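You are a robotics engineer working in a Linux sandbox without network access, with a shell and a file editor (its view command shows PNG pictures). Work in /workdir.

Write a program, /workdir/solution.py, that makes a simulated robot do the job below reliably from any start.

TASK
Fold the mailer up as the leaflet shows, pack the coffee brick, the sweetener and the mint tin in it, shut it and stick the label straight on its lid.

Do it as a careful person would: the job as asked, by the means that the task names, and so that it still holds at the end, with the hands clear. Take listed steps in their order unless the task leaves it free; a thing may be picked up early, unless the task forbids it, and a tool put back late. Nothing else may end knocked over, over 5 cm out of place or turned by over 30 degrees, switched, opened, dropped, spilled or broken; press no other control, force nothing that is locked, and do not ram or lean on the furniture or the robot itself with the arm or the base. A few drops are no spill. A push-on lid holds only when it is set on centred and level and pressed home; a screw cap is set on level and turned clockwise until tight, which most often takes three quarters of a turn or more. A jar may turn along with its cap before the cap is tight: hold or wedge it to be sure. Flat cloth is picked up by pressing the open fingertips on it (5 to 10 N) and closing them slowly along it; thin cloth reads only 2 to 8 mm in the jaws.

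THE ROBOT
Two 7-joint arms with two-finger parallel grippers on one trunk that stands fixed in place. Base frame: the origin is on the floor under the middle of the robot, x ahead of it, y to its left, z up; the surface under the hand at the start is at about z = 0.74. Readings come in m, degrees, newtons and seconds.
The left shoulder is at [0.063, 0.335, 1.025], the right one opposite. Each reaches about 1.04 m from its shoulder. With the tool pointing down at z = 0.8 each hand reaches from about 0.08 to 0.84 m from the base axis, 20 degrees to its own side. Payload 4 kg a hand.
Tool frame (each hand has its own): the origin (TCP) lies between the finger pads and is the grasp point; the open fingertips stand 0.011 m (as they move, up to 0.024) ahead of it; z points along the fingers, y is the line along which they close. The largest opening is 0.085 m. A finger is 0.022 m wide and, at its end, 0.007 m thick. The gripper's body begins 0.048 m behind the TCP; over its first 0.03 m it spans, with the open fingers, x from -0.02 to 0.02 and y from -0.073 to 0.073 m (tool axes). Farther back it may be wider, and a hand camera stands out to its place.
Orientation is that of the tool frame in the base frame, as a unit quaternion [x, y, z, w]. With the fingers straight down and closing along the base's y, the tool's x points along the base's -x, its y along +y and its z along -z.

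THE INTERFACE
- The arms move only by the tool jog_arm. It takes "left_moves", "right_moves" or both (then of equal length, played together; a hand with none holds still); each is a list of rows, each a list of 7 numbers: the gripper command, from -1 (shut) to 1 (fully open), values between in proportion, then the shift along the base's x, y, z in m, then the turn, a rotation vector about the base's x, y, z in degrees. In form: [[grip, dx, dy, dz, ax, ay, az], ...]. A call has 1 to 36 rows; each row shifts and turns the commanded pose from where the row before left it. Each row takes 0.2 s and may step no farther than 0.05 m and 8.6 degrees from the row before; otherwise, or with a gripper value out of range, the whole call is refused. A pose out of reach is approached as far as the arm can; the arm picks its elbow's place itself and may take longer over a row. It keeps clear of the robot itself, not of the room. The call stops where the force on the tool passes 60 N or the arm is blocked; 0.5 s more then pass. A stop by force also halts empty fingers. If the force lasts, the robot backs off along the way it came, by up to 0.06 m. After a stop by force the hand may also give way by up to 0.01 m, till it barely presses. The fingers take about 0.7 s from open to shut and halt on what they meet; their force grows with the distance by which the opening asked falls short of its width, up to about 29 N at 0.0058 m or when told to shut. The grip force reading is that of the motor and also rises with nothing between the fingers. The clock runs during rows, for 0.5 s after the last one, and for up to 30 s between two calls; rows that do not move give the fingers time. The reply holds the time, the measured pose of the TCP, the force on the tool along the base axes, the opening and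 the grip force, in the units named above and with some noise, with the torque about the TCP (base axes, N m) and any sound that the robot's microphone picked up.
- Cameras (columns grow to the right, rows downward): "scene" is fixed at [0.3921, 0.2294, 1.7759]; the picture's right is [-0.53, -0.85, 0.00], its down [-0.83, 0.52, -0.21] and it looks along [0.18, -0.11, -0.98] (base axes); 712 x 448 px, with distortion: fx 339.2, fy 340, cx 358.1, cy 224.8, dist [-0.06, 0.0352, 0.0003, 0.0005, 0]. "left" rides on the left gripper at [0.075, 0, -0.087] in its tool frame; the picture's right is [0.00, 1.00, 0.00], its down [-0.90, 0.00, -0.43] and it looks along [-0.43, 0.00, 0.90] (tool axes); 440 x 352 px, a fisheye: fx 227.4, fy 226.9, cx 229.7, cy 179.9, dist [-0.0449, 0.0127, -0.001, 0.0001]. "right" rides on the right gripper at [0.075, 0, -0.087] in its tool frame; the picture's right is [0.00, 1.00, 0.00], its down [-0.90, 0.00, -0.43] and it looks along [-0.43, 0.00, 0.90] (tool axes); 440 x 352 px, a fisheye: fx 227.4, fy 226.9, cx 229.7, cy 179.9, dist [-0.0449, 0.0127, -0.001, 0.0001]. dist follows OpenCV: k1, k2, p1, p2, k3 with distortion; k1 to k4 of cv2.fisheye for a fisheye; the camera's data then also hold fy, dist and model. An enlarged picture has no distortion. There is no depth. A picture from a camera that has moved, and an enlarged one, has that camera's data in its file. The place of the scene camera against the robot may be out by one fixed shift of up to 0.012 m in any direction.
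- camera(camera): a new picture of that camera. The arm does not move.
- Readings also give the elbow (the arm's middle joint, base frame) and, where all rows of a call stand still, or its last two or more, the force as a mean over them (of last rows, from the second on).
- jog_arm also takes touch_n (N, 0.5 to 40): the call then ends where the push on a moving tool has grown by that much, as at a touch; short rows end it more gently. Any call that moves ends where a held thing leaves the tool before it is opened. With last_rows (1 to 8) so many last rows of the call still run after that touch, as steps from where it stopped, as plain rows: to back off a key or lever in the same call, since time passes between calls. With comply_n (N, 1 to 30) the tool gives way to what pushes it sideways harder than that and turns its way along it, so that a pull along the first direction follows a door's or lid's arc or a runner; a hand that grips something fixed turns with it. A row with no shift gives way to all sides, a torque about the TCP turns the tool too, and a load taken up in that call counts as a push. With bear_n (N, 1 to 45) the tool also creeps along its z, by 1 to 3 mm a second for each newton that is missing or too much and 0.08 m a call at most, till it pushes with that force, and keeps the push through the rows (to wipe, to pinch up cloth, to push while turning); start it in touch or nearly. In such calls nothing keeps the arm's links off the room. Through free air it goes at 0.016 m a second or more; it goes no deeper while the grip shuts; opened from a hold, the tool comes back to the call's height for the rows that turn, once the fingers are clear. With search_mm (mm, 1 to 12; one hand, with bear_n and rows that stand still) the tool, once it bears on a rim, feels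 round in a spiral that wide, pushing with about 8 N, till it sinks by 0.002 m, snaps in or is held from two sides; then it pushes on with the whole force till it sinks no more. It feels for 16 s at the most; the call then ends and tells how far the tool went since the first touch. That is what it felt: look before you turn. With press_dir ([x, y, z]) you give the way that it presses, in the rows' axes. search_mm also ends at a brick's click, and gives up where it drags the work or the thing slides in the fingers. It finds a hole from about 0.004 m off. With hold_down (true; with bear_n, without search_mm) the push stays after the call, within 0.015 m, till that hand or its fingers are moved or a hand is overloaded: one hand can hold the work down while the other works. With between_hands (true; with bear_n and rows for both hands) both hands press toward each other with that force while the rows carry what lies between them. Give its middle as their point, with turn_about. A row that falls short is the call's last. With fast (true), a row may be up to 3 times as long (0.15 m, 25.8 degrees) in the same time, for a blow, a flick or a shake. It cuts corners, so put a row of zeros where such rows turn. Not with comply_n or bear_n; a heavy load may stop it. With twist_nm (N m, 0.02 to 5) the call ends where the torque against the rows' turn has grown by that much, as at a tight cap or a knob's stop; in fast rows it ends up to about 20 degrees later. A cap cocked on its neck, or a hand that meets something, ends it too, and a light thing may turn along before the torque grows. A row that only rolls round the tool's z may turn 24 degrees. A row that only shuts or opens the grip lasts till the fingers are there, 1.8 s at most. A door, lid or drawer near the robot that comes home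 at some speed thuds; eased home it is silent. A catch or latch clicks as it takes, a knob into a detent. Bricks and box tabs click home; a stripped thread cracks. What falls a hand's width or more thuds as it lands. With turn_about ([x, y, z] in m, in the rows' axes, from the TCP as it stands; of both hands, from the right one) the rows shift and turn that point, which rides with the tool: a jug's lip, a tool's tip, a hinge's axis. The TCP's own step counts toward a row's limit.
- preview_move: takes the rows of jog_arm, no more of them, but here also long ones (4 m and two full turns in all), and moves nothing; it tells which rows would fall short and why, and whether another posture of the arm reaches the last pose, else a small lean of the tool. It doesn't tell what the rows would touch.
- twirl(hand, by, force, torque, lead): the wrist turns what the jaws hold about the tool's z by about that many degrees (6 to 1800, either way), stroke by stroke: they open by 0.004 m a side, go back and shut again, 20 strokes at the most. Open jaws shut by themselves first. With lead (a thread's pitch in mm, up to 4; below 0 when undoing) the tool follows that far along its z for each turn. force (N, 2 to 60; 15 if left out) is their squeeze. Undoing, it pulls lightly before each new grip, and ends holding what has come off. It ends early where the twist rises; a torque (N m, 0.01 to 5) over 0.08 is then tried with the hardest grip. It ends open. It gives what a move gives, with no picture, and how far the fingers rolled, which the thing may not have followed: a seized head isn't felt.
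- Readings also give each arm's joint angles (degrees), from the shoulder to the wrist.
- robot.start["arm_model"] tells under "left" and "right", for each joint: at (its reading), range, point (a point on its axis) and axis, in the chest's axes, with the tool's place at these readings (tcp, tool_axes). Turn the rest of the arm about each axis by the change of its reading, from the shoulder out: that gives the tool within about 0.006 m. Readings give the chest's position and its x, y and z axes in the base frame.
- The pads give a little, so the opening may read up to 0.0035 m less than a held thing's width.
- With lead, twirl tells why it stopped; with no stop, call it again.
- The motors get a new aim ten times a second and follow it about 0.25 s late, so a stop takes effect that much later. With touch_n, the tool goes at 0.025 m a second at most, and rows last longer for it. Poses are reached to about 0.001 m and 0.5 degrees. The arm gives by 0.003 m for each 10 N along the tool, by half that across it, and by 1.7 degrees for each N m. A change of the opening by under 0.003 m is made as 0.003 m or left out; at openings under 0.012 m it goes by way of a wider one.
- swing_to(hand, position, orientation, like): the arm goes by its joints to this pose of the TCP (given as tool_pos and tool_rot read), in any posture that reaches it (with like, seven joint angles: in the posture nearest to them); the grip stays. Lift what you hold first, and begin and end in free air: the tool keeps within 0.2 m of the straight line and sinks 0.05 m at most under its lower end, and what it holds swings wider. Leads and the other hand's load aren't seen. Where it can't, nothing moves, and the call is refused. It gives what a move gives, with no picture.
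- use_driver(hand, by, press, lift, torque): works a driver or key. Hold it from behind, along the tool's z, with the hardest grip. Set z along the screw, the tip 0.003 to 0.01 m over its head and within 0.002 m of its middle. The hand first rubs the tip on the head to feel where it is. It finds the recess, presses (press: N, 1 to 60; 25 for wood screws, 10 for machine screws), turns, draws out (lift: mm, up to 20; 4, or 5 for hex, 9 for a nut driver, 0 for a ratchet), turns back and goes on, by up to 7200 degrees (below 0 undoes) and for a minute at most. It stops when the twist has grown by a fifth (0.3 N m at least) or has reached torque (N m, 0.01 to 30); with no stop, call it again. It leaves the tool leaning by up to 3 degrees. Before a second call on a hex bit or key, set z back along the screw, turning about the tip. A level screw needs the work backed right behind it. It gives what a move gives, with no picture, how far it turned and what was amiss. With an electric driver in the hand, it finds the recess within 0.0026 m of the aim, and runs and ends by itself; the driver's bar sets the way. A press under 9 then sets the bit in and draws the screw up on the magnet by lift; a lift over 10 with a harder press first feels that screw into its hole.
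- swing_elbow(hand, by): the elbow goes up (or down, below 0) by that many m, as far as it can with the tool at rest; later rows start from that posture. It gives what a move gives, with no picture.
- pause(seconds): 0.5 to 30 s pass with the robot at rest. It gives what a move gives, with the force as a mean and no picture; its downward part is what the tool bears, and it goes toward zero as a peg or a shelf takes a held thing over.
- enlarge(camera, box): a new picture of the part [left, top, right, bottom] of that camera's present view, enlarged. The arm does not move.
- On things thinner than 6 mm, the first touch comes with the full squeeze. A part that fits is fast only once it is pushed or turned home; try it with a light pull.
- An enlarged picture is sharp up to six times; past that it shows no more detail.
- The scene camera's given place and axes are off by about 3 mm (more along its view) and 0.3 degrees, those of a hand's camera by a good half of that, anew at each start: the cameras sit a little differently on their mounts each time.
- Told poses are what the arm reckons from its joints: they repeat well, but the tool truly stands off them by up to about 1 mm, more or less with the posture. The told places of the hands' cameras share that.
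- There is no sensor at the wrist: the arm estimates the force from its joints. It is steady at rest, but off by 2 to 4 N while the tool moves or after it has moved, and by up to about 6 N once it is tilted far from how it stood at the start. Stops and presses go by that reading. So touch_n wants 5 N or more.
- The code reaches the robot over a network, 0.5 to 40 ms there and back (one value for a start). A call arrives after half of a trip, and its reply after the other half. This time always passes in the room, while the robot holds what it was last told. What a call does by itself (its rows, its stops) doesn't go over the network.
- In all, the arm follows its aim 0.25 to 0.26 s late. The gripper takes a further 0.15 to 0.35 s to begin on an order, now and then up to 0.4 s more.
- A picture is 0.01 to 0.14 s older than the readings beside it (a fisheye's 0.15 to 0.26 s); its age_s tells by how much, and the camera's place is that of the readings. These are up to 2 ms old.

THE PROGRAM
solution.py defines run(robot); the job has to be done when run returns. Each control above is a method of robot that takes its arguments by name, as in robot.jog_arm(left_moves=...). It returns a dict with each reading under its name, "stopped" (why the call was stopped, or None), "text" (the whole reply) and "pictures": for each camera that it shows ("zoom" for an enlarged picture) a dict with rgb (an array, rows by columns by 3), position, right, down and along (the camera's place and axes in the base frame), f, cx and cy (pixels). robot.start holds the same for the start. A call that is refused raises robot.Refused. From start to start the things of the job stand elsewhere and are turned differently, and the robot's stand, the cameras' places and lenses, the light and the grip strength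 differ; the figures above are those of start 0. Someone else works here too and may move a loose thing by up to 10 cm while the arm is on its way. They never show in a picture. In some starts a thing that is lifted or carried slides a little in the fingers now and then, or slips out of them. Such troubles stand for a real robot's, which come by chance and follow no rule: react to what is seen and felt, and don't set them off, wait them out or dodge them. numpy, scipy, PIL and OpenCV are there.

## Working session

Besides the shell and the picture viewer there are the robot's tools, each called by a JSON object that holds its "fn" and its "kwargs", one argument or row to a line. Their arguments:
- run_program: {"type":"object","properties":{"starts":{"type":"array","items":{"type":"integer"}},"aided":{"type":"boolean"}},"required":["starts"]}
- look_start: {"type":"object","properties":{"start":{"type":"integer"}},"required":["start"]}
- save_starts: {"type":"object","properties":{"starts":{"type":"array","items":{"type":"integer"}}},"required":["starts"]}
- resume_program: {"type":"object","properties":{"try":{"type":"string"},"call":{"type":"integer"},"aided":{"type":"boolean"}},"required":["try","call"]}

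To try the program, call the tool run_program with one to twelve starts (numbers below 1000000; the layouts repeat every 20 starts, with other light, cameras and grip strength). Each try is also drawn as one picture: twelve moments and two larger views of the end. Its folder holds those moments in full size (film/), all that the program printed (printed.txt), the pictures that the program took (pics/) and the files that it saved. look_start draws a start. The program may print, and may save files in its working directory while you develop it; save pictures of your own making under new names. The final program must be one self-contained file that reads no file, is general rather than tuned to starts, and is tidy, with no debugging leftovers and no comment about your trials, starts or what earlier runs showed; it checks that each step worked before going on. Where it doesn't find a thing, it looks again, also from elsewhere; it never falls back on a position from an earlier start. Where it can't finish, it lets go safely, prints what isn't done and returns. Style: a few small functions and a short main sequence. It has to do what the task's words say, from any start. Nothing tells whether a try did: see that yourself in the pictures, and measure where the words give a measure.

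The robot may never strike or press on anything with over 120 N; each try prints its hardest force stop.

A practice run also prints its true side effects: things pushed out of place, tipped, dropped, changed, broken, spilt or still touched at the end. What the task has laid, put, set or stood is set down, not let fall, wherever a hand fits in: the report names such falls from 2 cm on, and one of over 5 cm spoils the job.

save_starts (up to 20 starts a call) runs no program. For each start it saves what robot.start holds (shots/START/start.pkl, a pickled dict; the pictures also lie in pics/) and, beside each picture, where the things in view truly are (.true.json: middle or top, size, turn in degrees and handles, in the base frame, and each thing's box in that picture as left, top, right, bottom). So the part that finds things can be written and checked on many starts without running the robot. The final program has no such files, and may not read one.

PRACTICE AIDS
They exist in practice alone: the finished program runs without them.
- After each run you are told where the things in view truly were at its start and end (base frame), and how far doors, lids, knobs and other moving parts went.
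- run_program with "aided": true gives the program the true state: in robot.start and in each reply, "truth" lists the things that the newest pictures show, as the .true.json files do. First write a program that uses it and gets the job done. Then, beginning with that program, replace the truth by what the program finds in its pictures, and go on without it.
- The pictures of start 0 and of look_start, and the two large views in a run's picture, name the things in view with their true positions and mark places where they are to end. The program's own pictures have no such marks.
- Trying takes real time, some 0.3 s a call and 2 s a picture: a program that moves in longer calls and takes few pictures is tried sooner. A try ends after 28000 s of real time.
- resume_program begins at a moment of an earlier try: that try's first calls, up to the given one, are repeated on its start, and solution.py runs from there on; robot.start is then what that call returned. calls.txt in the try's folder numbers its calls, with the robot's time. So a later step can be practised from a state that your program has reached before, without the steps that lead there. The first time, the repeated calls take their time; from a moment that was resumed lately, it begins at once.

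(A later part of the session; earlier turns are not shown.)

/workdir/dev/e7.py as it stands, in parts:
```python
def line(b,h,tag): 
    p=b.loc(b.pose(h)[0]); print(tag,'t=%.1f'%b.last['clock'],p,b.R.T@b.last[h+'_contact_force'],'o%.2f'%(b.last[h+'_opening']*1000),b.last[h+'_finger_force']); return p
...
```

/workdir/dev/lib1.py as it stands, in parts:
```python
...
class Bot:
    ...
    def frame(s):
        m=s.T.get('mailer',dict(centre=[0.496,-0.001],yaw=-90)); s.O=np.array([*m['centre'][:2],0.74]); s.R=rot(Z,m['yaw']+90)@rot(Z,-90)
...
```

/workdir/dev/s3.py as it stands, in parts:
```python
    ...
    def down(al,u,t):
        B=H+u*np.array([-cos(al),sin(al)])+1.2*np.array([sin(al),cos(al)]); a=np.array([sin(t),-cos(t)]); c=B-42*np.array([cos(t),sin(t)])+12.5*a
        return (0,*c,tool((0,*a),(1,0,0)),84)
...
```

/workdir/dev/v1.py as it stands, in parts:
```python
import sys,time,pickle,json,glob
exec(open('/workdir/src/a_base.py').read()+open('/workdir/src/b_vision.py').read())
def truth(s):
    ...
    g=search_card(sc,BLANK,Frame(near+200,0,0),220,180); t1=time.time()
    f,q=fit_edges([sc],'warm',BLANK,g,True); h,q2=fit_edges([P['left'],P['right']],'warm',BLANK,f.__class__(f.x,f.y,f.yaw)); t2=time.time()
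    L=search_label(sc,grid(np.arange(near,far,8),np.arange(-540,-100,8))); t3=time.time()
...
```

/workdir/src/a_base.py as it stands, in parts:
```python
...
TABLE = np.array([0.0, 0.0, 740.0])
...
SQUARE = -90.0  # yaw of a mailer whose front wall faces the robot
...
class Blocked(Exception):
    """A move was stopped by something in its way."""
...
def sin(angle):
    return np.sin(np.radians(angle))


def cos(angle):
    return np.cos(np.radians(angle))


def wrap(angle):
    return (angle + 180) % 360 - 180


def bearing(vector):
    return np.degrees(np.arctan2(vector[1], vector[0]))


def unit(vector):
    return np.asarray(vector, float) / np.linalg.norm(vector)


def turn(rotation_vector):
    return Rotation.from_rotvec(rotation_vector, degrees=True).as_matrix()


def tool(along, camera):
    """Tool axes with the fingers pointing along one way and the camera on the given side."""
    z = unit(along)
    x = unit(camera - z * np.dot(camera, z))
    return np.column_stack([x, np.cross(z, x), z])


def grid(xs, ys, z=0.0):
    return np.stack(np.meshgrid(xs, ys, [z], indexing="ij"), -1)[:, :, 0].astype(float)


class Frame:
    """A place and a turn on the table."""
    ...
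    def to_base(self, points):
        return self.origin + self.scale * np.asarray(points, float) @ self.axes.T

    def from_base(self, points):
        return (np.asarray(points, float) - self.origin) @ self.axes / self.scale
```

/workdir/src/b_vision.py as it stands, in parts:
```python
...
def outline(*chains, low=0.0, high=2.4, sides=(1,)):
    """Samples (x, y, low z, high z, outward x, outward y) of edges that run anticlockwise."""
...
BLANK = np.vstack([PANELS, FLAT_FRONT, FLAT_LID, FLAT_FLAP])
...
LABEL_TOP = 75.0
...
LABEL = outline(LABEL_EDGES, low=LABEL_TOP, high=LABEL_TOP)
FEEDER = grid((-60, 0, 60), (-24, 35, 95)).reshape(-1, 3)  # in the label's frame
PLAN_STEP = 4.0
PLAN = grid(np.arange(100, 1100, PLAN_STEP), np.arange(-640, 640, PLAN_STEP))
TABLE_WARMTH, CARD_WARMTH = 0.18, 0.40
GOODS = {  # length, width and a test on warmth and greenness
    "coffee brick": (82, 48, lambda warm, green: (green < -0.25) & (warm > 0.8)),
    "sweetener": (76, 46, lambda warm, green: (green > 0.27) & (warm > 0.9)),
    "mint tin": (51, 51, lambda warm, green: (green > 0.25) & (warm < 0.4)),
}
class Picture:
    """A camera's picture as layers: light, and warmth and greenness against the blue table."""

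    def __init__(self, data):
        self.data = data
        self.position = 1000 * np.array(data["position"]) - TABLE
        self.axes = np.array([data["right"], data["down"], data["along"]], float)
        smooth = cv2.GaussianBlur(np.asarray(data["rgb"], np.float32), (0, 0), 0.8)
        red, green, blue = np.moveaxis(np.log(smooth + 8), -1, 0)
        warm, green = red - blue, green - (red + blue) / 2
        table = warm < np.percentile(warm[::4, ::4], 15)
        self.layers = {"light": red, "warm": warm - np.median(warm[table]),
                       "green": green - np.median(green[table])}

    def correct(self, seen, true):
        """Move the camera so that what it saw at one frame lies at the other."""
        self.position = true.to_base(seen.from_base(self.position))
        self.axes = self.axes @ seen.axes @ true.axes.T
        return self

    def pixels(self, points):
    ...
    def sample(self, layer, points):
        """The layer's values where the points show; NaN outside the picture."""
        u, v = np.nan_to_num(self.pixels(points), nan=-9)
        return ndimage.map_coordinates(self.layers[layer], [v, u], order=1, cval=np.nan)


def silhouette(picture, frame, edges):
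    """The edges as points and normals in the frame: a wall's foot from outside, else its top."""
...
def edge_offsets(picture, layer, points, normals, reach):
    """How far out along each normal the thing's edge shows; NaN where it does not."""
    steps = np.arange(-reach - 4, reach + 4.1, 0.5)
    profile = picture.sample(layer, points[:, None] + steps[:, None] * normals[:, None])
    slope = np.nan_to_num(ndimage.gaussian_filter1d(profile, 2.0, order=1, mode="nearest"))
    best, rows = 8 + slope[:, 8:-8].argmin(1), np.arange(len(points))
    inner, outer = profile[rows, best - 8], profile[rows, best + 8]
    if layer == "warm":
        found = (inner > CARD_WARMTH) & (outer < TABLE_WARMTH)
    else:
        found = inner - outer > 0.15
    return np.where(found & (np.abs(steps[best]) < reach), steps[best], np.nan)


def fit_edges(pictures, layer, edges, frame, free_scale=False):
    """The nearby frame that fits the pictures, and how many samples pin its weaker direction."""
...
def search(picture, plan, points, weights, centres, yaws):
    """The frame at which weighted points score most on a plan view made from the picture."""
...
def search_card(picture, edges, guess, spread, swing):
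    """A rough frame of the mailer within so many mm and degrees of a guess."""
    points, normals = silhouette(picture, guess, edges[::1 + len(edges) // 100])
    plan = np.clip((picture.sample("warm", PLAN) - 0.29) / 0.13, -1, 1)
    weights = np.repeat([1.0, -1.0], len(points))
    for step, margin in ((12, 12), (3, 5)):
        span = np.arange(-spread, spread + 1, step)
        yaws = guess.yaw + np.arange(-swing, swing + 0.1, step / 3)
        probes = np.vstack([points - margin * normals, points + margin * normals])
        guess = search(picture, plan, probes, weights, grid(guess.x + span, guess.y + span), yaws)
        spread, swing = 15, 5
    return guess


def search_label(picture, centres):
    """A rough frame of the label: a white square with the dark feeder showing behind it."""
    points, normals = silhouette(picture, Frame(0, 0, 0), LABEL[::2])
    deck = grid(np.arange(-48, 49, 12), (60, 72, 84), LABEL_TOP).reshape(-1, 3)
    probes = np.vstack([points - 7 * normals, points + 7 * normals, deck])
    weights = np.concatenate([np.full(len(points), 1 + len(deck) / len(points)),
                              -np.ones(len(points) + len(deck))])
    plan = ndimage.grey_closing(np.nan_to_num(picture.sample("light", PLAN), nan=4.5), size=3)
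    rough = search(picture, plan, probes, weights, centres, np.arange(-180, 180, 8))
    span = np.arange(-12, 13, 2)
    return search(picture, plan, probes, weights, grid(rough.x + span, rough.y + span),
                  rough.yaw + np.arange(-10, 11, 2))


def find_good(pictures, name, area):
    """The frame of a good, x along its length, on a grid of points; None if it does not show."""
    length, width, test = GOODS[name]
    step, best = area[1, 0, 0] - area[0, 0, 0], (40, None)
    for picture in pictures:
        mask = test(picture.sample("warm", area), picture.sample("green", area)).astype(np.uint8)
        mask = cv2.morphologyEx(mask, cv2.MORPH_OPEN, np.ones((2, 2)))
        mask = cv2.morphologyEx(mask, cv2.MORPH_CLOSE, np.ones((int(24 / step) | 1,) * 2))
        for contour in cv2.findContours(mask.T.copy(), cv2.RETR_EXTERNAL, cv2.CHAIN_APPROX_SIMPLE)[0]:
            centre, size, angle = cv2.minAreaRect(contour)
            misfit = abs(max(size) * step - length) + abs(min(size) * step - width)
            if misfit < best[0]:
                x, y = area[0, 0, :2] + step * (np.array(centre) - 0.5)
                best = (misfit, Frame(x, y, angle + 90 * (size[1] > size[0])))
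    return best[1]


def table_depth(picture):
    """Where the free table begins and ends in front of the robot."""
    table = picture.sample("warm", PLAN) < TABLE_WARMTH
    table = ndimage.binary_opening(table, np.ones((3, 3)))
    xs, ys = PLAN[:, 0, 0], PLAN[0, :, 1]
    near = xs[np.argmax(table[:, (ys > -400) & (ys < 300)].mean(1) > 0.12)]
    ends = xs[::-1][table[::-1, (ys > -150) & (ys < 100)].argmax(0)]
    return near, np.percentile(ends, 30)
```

View /tmp/a.png

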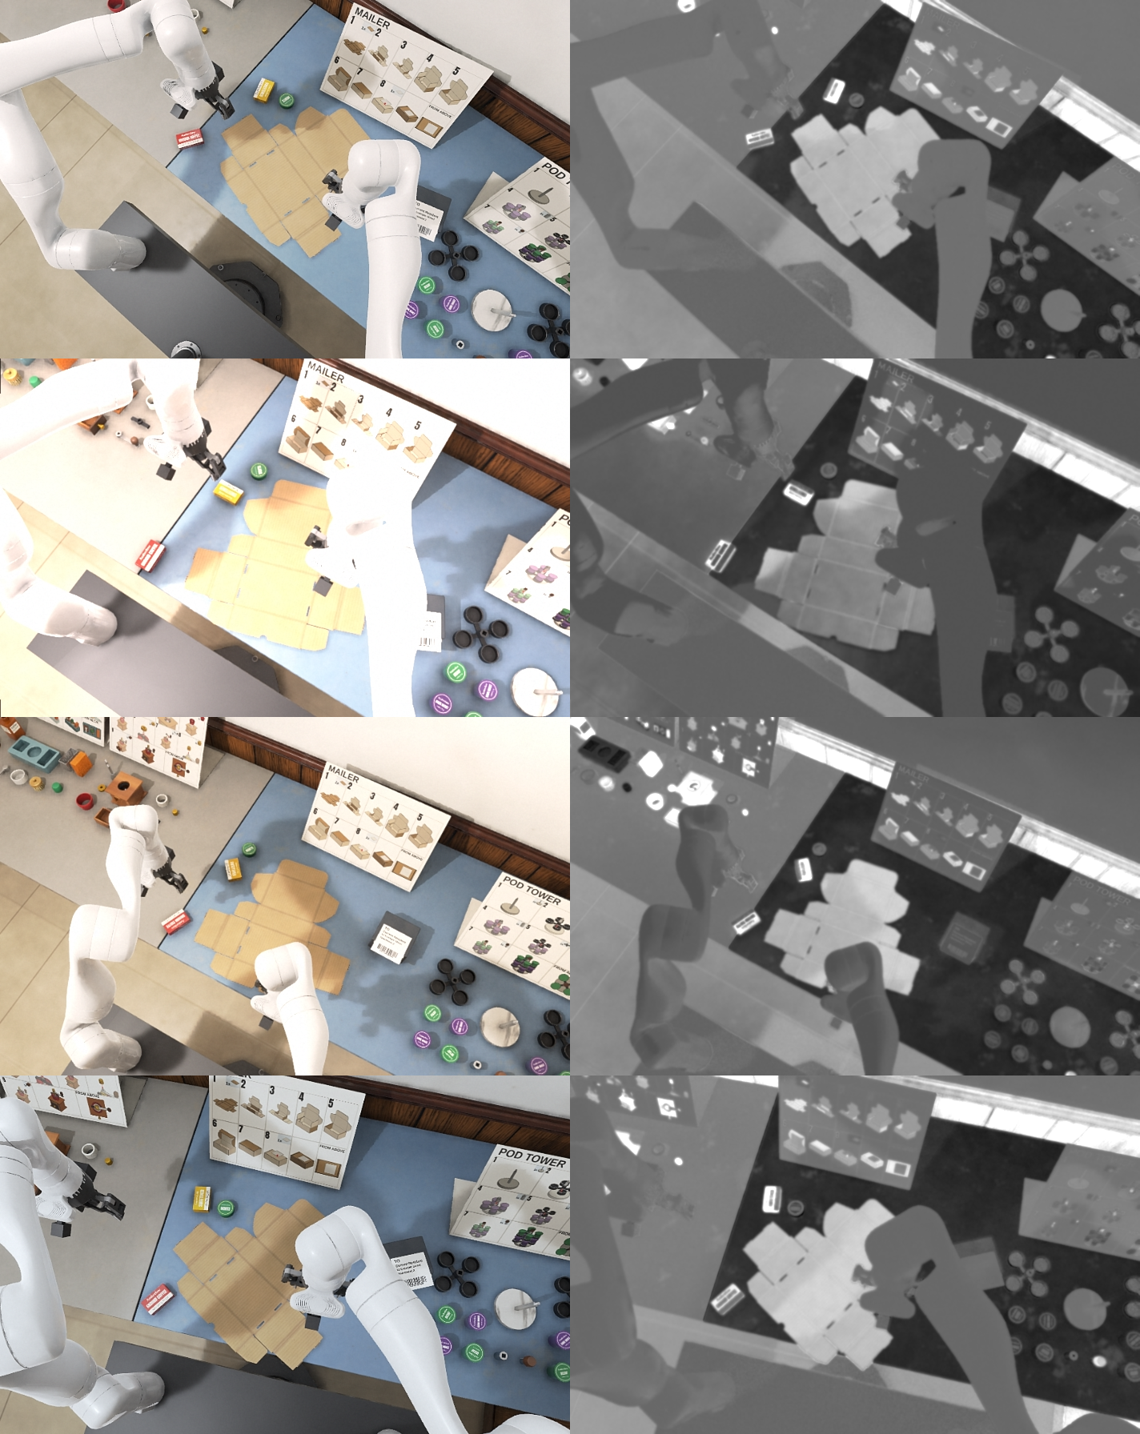

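```bash
cd /workdir && python3 - <<'E'
import re
s=open('src/b_vision.py').read()
s=s.replace('''TABLE_WARMTH, CARD_WARMTH = 0.18, 0.40
''','''BLUE, BROWN = 0.27, 0.68  # on the card layer, the table lies under the one and card over the other
''')
s=s.replace("(green < -0.25) & (warm > 0.8)","(green < -0.09) & (warm > 0.42)").replace("(green > 0.27) & (warm > 0.9)","(green > 0.16) & (warm > 0.68)").replace("(green > 0.25) & (warm < 0.4)","(green > 0.16) & (warm < 0.38)")
s=s.replace('''    """A camera's picture as layers: light, and warmth and greenness against the blue table."""''','''    """A camera's picture as layers of light and of colour, measured from the table's blue."""''')
s=s.replace('''        self.layers = {"light": red, "warm": warm - np.median(warm[table]),
                       "green": green - np.median(green[table])}
''','''        warm, green = warm - np.median(warm[table]), green - np.median(green[table])
        card = warm / np.clip(np.percentile(warm[::4, ::4], 88), 0.45, 0.72)
        self.layers = {"light": red, "warm": warm, "green": green, "card": card}
''')
s=s.replace('''    if layer == "warm":
        found = (inner > CARD_WARMTH) & (outer < TABLE_WARMTH)''','''    if layer == "card":
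        found = (inner > BROWN) & (outer < BLUE)''')
s=s.replace('np.clip((picture.sample("warm", PLAN) - 0.29) / 0.13, -1, 1)','np.clip((picture.sample("card", PLAN) - 0.45) / 0.25, -1, 1)')
s=s.replace('picture.sample("warm", PLAN) < TABLE_WARMTH','picture.sample("card", PLAN) < BLUE')
s=s.replace('''        mask = cv2.morphologyEx(mask, cv2.MORPH_OPEN, np.ones((2, 2)))
''','').replace("step * (np.array(centre) - 0.5)","step * np.array(centre)")
a=s.index('def search_label'); b=s.index('def find_good')
s=s[:a]+'''def search_label(picture, centres):
    """A rough frame of the label: a white square, with y toward the feeder's body."""
    points, normals = silhouette(picture, Frame(0, 0, 0), LABEL[::2])
    probes = np.vstack([points - 7 * normals, points + 7 * normals])
    weights = np.repeat([1.0, -1.0], len(points))
    plan = ndimage.grey_closing(np.nan_to_num(picture.sample("light", PLAN), nan=4.5), size=3)
    rough = search(picture, plan, probes, weights, centres, np.arange(0, 90, 6))
    span = np.arange(-12, 13, 2)
    rough = search(picture, plan, probes, weights, grid(rough.x + span, rough.y + span),
                   rough.yaw + np.arange(-8, 9, 2))

    def feeder_fit(frame):
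        points, normals = silhouette(picture, frame, FEEDER_SIDES)
        inner, outer = (picture.sample("card", frame.to_base(points + margin * normals)) < BLUE / 1.3
                        for margin in (-7, 7))
        return np.mean(outer) - np.mean(inner)

    return max((Frame(rough.x, rough.y, wrap(rough.yaw + 90 * k)) for k in range(4)), key=feeder_fit)


'''+s[b:]
s=s.replace('''FEEDER = grid((-60, 0, 60), (-24, 35, 95)).reshape(-1, 3)  # in the label's frame
''','''FEEDER = grid((-60, 0, 60), (-24, 35, 95)).reshape(-1, 3)  # in the label's frame
FEEDER_SIDES = outline([(60, -24), (60, 95), (-60, 95), (-60, -24)], high=LABEL_TOP)
''')
open('src/b_vision.py','w').write(s)
E
sed -i "s/'warm',BLANK/'card',BLANK/g" dev/v1.py; python3 dev/v1.py
cat > src/c_arms.py <<'E'
# ---------------------------------------------------------------- arms

TIP = 23.5  # from the TCP to the shut fingertips
ROW_TIME, MAX_ROWS, ROW_TURN = 0.2, 36, 8.4
FAST = 225  # mm a second
DOWN, OUT, AHEAD = -Z, X, Y
UPRIGHT = (DOWN, OUT)  # a tool's way along the fingers, and its camera's side
PARK = np.array([400.0, -380.0, 270.0])


def pose_of(tip, axes):
    """A pose as tip, tilt from straight down and the camera's bearing: fit to interpolate."""
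    axis = np.cross(DOWN, axes[:, 2]) + 1e-12
    tilt = unit(axis) * np.degrees(np.arctan2(np.linalg.norm(axis), -axes[2, 2]))
    return np.array([*tip, *tilt, bearing(turn(-tilt) @ axes[:, 0])])


def axes_of(pose):
    return turn(pose[3:6]) @ tool(DOWN, np.array([cos(pose[6]), sin(pose[6]), 0]))


def tcp_of(pose):
    """The TCP in the base frame, in metres."""
    return (pose[:3] + TABLE - TIP * axes_of(pose)[:, 2]) / 1000


class Hand:
    """One hand: what it reads, where it is told to be, and the poses that it has yet to pass."""

    def __init__(self, job, name, side):
        self.job, self.name, self.side = job, name, side
        self.mirror = np.array([side, 1.0, 1.0])
        self.shoulder = np.array([63.0, -335.0 * side, 285.0])
        self.gap, self.holds, self.queue, self.aim = self.opening, None, [], None
        self.sync()

    def reading(self, key):
        return np.array(self.job.readings[f"{self.name}_{key}"], float)

    @property
    def opening(self):
        return 1000 * float(self.reading("opening"))

    @property
    def force(self):
        """The force on the tool along the hand's own axes of the mailer."""
        return self.reading("contact_force") @ self.job.box.axes * self.mirror

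    @property
    def pose(self):
        axes = Rotation.from_quat(self.reading("tool_rot")).as_matrix()
        return pose_of(1000 * self.reading("tool_pos") - TABLE + TIP * axes[:, 2], axes)

    @property
    def where(self):
        return self.job.box.from_base(self.pose[:3]) * self.mirror

    @property
    def goal(self):
        return self.queue[-1][0] if self.queue else self.aim

    def wrist(self, pose):
        """The wrist as seen from the shoulder."""
        return pose[:3] - 334 * axes_of(pose)[:, 2] - self.shoulder

    def roll(self, pose):
        """How far the last joint has to be from the middle of its range."""
        return wrap(pose[6] - bearing(self.wrist(pose)))

    def sync(self):
        """Take the measured pose as the one that the next rows start from."""
        pose = self.pose
        wound = bearing(self.wrist(pose)) + self.side * self.reading("joint angles")[6]
        pose[6] = wound + wrap(pose[6] - wound)
        self.aim = pose

    def steps(self, start, end, speed):
        turning = np.linalg.norm(end[3:6] - start[3:6]) + abs(end[6] - start[6])
        count = max(1, np.linalg.norm(end[:3] - start[:3]) / (speed * ROW_TIME), turning / ROW_TURN)
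        return list(np.linspace(start, end, int(np.ceil(count - 1e-6)) + 1)[1:])

    def reach(self, tip, axes, gap=None, speed=150, wait=0):
        """Queue a move to a pose in the base frame, rolling the way that the last joint allows."""
        start, end = self.goal, pose_of(tip, axes)
        if abs(wrap(end[6] - start[6])) < 45:
            end[6] = start[6] + wrap(end[6] - start[6])
        else:
            end[6] = bearing(self.wrist(end)) + self.roll(end)
        self.gap = self.gap if gap is None else gap
        self.queue += [(pose, self.gap) for pose in self.steps(start, end, speed) + [end] * wait]
        return self

    def to(self, point, facing=None, gap=None, speed=150, wait=0):
        """Queue a move to a point in the hand's own axes of the mailer."""
        box, axes = self.job.box, axes_of(self.goal)
        if facing is not None:
            axes = box.axes @ tool(*(self.mirror * way for way in facing))
        return self.reach(box.to_base(self.mirror * point), axes, gap, speed, wait)

    def path(self, points, speed=150, wait=0):
        for point in points:
            self.to(point, speed=speed)
        return self.wait(wait)

    def wait(self, rows):
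        self.queue += [(self.goal, self.gap)] * rows
        return self

    def grip(self, gap, wait=2):
        self.gap = gap
        return self.wait(1 + wait)

    def rise(self, height, speed=150):
        """Queue a move straight up to at least this height."""
        x, y, z = self.goal[:3]
        return self.reach((x, y, max(z, height)), axes_of(self.goal), speed=speed)

    def release(self):
        """Queue taking the hand off what it holds down."""
        if self.holds is not None:
            self.holds = None
            self.reach(self.pose[:3] + 2 * Z, axes_of(self.aim), speed=80).rise(120)
        return self

    def park(self):
        """Queue going to the side, out of the scene camera's view of the work."""
        self.release().rise(150)
        return self.reach(PARK * (1, self.side, 1), tool(DOWN, -self.side * Y), speed=FAST)

    def rows(self, count):
        """The next queued poses as rows of jog_arm; a hand that runs out stands still."""
        self.wait(count - len(self.queue))
        poses, rows = [self.aim] + [pose for pose, _ in self.queue], []
        for last, pose, (_, gap) in zip(poses, poses[1:count + 1], self.queue):
            spin = Rotation.from_matrix(axes_of(pose) @ axes_of(last).T).as_rotvec(degrees=True)
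            row = [np.clip(gap / 42.5 - 1, -1, 1), *(tcp_of(pose) - tcp_of(last)), *spin]
            rows.append([round(float(value), 7) for value in row])
        return rows

    def resume(self, done):
        """After a stop, queue the rest of the way from where the hand stands."""
        (pose, gap), *rest = self.queue[min(done, len(self.queue) - 1):]
        self.sync()
        self.queue = [(step, gap) for step in self.steps(self.aim, pose, 80)] + rest

    def swing(self, tip, axes, like=None):
        """Go to a pose by the joints, which may change the arm's posture."""
        pose = pose_of(tip, axes)
        if like is None:
            like = [self.side * bearing(self.wrist(pose)), 40, 0, 85, 0, 55, self.side * self.roll(pose)]
        self.job.go()
        try:
            reply = self.job.call("swing_to", hand=self.name, position=tcp_of(pose).tolist(),
                                  orientation=Rotation.from_matrix(axes).as_quat().tolist(),
                                  like=[float(angle) for angle in like])
        except self.job.robot.Refused as refusal:
            raise Blocked(str(refusal)) from refusal
        self.sync()
        if reply["stopped"]:
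            raise Blocked(reply["stopped"])

    def settle(self):
        """Make sure that a free hand stands where it was told to."""
        aim, pose = self.aim, self.pose
        off = np.linalg.norm(pose[:3] - aim[:3])
        askew = np.degrees(Rotation.from_matrix(axes_of(pose) @ axes_of(aim).T).magnitude())
        if off > 30 or askew > 8:
            self.sync()
            self.swing(aim[:3], axes_of(aim))
        elif off > 2 or askew > 1.5:
            self.sync()


class Job:
    """The robot and what it knows of the table."""

    def __init__(self, robot):
        self.robot, self.readings = robot, dict(robot.start)
        self.scene = Picture(robot.start["pictures"]["scene"])
        self.correction = (Frame(0, 0, 0), Frame(0, 0, 0))  # of the scene camera's place
        self.box, self.edges, self.label, self.goods = Frame(0, 0, SQUARE), BLANK, None, {}
        self.near = self.far = None
        self.pictures, self.clicks = [], 0
        self.left, self.right = self.hands = Hand(self, "left", -1), Hand(self, "right", 1)

    def other(self, hand):
        return self.left if hand is self.right else self.right

    def call(self, control, **arguments):
        reply = getattr(self.robot, control)(**arguments)
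        self.readings.update(reply)
        self.clicks += sum(line.count("click") for line in re.findall("heard:.*", reply["text"]))
        return reply

    def go(self, **options):
        """Play the queued moves of both hands together."""
        while hands := [hand for hand in self.hands if hand.queue]:
            count = min(MAX_ROWS, max(len(hand.queue) for hand in hands))
            moves = {f"{hand.name}_moves": hand.rows(count) for hand in hands}
            stopped = self.call("jog_arm", **moves, **options)["stopped"]
            for hand in hands:
                if not stopped:
                    hand.aim, hand.queue = hand.queue[count - 1][0], hand.queue[count:]
                elif "left the tool" in stopped:
                    hand.resume(int(re.search(r"row (\d+)", stopped).group(1)))
                else:
                    hand.queue = []
                    hand.sync()
            if stopped and "left the tool" not in stopped:
                raise Blocked(stopped)

    def bear(self, hand, newtons, way):
        """Play a hand's queued moves while it pushes along a way of its own axes."""
        self.go(bear_n=newtons, press_dir=(self.box.axes @ (hand.mirror * way)).tolist())
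        hand.sync()

    def stand(self):
        """Finish the queued moves and let the cameras catch up."""
        self.go()
        for hand in self.hands:
            if hand.holds is None:
                hand.settle()
        time.sleep(0.25)

    def picture(self, camera):
        picture = Picture(self.call("camera", camera=camera)["pictures"][camera])
        return picture.correct(*self.correction) if camera == "scene" else picture

    def close_up(self, centre, radius):
        """An enlarged scene picture of the table round a point."""
        u, v = self.scene.pixels(np.asarray(centre) + grid((-radius, radius), (-radius, radius)))
        height, width = self.scene.layers["light"].shape
        box = np.clip([u.min(), v.min(), u.max(), v.max()], 0, [width, height, width, height])
        reply = self.call("enlarge", camera="scene", box=[int(edge) for edge in box])
        return Picture(reply["pictures"]["zoom"]).correct(*self.correction)

    def look(self):
        """Find the mailer again with all three cameras."""
        self.stand()
        self.pictures = [self.close_up(self.box.to_base((0, 60, 0)), 260),
                         self.picture("left"), self.picture("right")]
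        box, support = fit_edges(self.pictures, "card", self.edges, self.box)
        if support < 8 and all(hand.holds is None for hand in self.hands):
            rough = search_card(self.picture("scene"), self.edges, self.box, 120, 24)
            box, support = fit_edges(self.pictures, "card", self.edges, rough)
            if support < 8:
                raise Blocked("the mailer does not show")
        moved = np.linalg.norm(box.origin - self.box.origin) > 25
        self.box = box if support >= 8 else self.box
        return not moved

    def sees_past(self, *points):
        """Whether the last look showed the table through these points, or at least no card."""
        values = [picture.sample("card", self.box.to_base(points)) for picture in self.pictures]
        return (any(np.mean(seen < BLUE) >= 0.5 for seen in values)
                or not any(np.mean(seen > BROWN) >= 0.5 for seen in values))

    def withdraw(self):
        """Lift both hands off the work and park them."""
        for hand in self.hands:
            hand.queue = []
            hand.sync()
            hand.release().rise(290, speed=100)
        self.go()
        for hand in self.hands:
            hand.park()
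        self.stand()


E
```

```text
 0 372.0 904 |   -7   -5    0 |   -6   -5   -0  68 0.996 |    1   -0   -0  81 | L   -7   -2   -1 |    8   -6   -0 ;    3    2   -1 ;   -8   -6   68 ; t 3.5 0.0 0.5 0.3
 1 336.0 877 |    6    3    0 |    7    1   -0  54 1.001 |    2   -1   -0 113 | L    8   -2    2 |    7    2   -2 ;    6  -11   -7 ;    6    0   60 ; t 3.2 0.1 0.6 0.3
 2 328.0 856 |   -2    2    0 |   -2    0    0  41 1.000 |   -0   -0    0  89 | L    1   -1   -4 |    6    2   -8 ;   -4   10    0 ;   -1    0  -27 ; t 2.5 0.1 0.4 0.3
 3 228.0 784 |   -2   -3    0 |   -1   -3   -0  43 1.000 |   -1   -0   -0  44 | L    5   -5   -7 |  -10   -6    0 ;    none     ;    0   -4  -49 ; t 2.7 0.1 0.5 0.4
 4 324.0 860 |    1    4    0 |    0    3   -0  96 1.004 |   -1   -0   -0 115 | L   -3   -1    4 |    3   -1    1 ;    6   -6   -1 ;    2    4   67 ; t 2.6 0.1 0.5 0.3
 5 224.0 784 |   -1   -6    0 |   -2   -9    0  50 0.995 |    1   -1    0  93 | L   -3   -3    3 |    2   -2    1 ;    none     ;   -4  -10   65 ; t 2.5 0.0 0.5 0.3
 6 380.0 928 |    4    6    0 |    3    5    0  58 1.005 |   -1    1    0  97 | L    5    3    0 |    3    5    1 ;    3   -7  -12 ;    3    5    6 ; t 2.2 0.0 0.5 0.3
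 7 276.0 820 |    0    9   -1 |   -0    7   -1  72 1.006 |   -2   -2   -1 106 | L    0    0    1 |   -1   -7    3 ;   -7   -3    1 ;   -3   -1   12 ; t 2.6 0.0 0.5 0.3
 8 228.0 752 |    1    2    0 |    0    0    0  31 1.003 |    0    2    0  62 | L -175   -5   12 |    1   -1   -1 ;   -4    1   -1 ;    2   -1    3 ; t 2.8 0.1 0.5 0.2
 9 276.0 753 |    1    8    0 |    0    7   -0  61 1.002 |    4    1    0  56 | L   -1    4    2 |    4  -18  -15 ;    1    1    1 ;   -0    8   47 ; t 3.0 0.1 0.4 0.3
10 228.0 784 |    2    2   -1 |    3    1   -1  75 1.001 |   -1    1   -0  96 | L  -64 -149   10 |   -3    5    1 ;    4   -0   -1 ;    3    0   11 ; t 3.2 0.0 0.5 0.3
11 272.0 804 |   -3   16    0 |   -2   15   -0  70 1.002 |    0    0   -0 138 | L   -4   18   -1 |   -7   10   -0 ;   -6   -6    0 ;    0    1   29 ; t 3.2 0.0 0.5 0.3
12 364.0 925 |  -12   -4    0 |  -12   -5   -0  82 1.000 |   -1   -2   -0  94 | L  -12   -6   -1 |  -13   -9   -0 ;   -6  -11   -3 ;  -12   -6   74 ; t 3.3 0.0 0.5 0.3
13 228.0 752 |    3    9    0 |    3    9   -0  60 1.002 |   -1   -2   -0  89 | L    2    6   -1 |    4   10   -0 ;    2   17    6 ;    4   10   82 ; t 2.8 0.0 0.6 0.3
14 376.0 896 |   -2   -3    0 |   -2   -5    0  72 0.999 |   -0   -2    0 108 | L    2   -8   -4 |   -1  -10   -2 ;   10   -2    0 ;   -1   -6   62 ; t 3.2 0.0 0.6 0.3
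15 272.0 796 |   -7    2    0 |   -6    1    0  71 0.998 |   -1    1    0 145 | L   -6    7    4 |   -7   -0   -0 ;   -4    5    0 ;   -2    0   19 ; t 2.8 0.0 0.5 0.3
16 332.0 900 |   10    7    0 |    9    6    0  64 1.010 |    2   -1    0  82 | L    9    2    2 |   13    7   -8 ;    5    6    9 ;    1   -1   74 ; t 3.1 0.1 0.6 0.3
17 372.0 583 |   -3    7    0 |   -3    6   -0  39 1.003 |   -3   -1    0  96 | L   -6    4   -2 |   -9    1   -1 ;    4    0   -2 ;    none     ; t 2.6 0.1 0.2 0.1
18 328.0 888 |    2   13    0 |    1    9    1  54 1.004 |    2   -2    1  83 | L    2    7   -1 |    4   -5    1 ;   -4    2   -0 ;    1   13  -81 ; t 3.5 0.1 0.7 0.3
19 224.0 780 |   -4   -3    0 |   -4   -3    0  54 0.999 |    4   -2    0  68 | L   -3   -2   -1 |    5   -1    1 ;    3   -5   -1 ;   -5   -2   65 ; t 3.0 0.1 0.6 0.4
```

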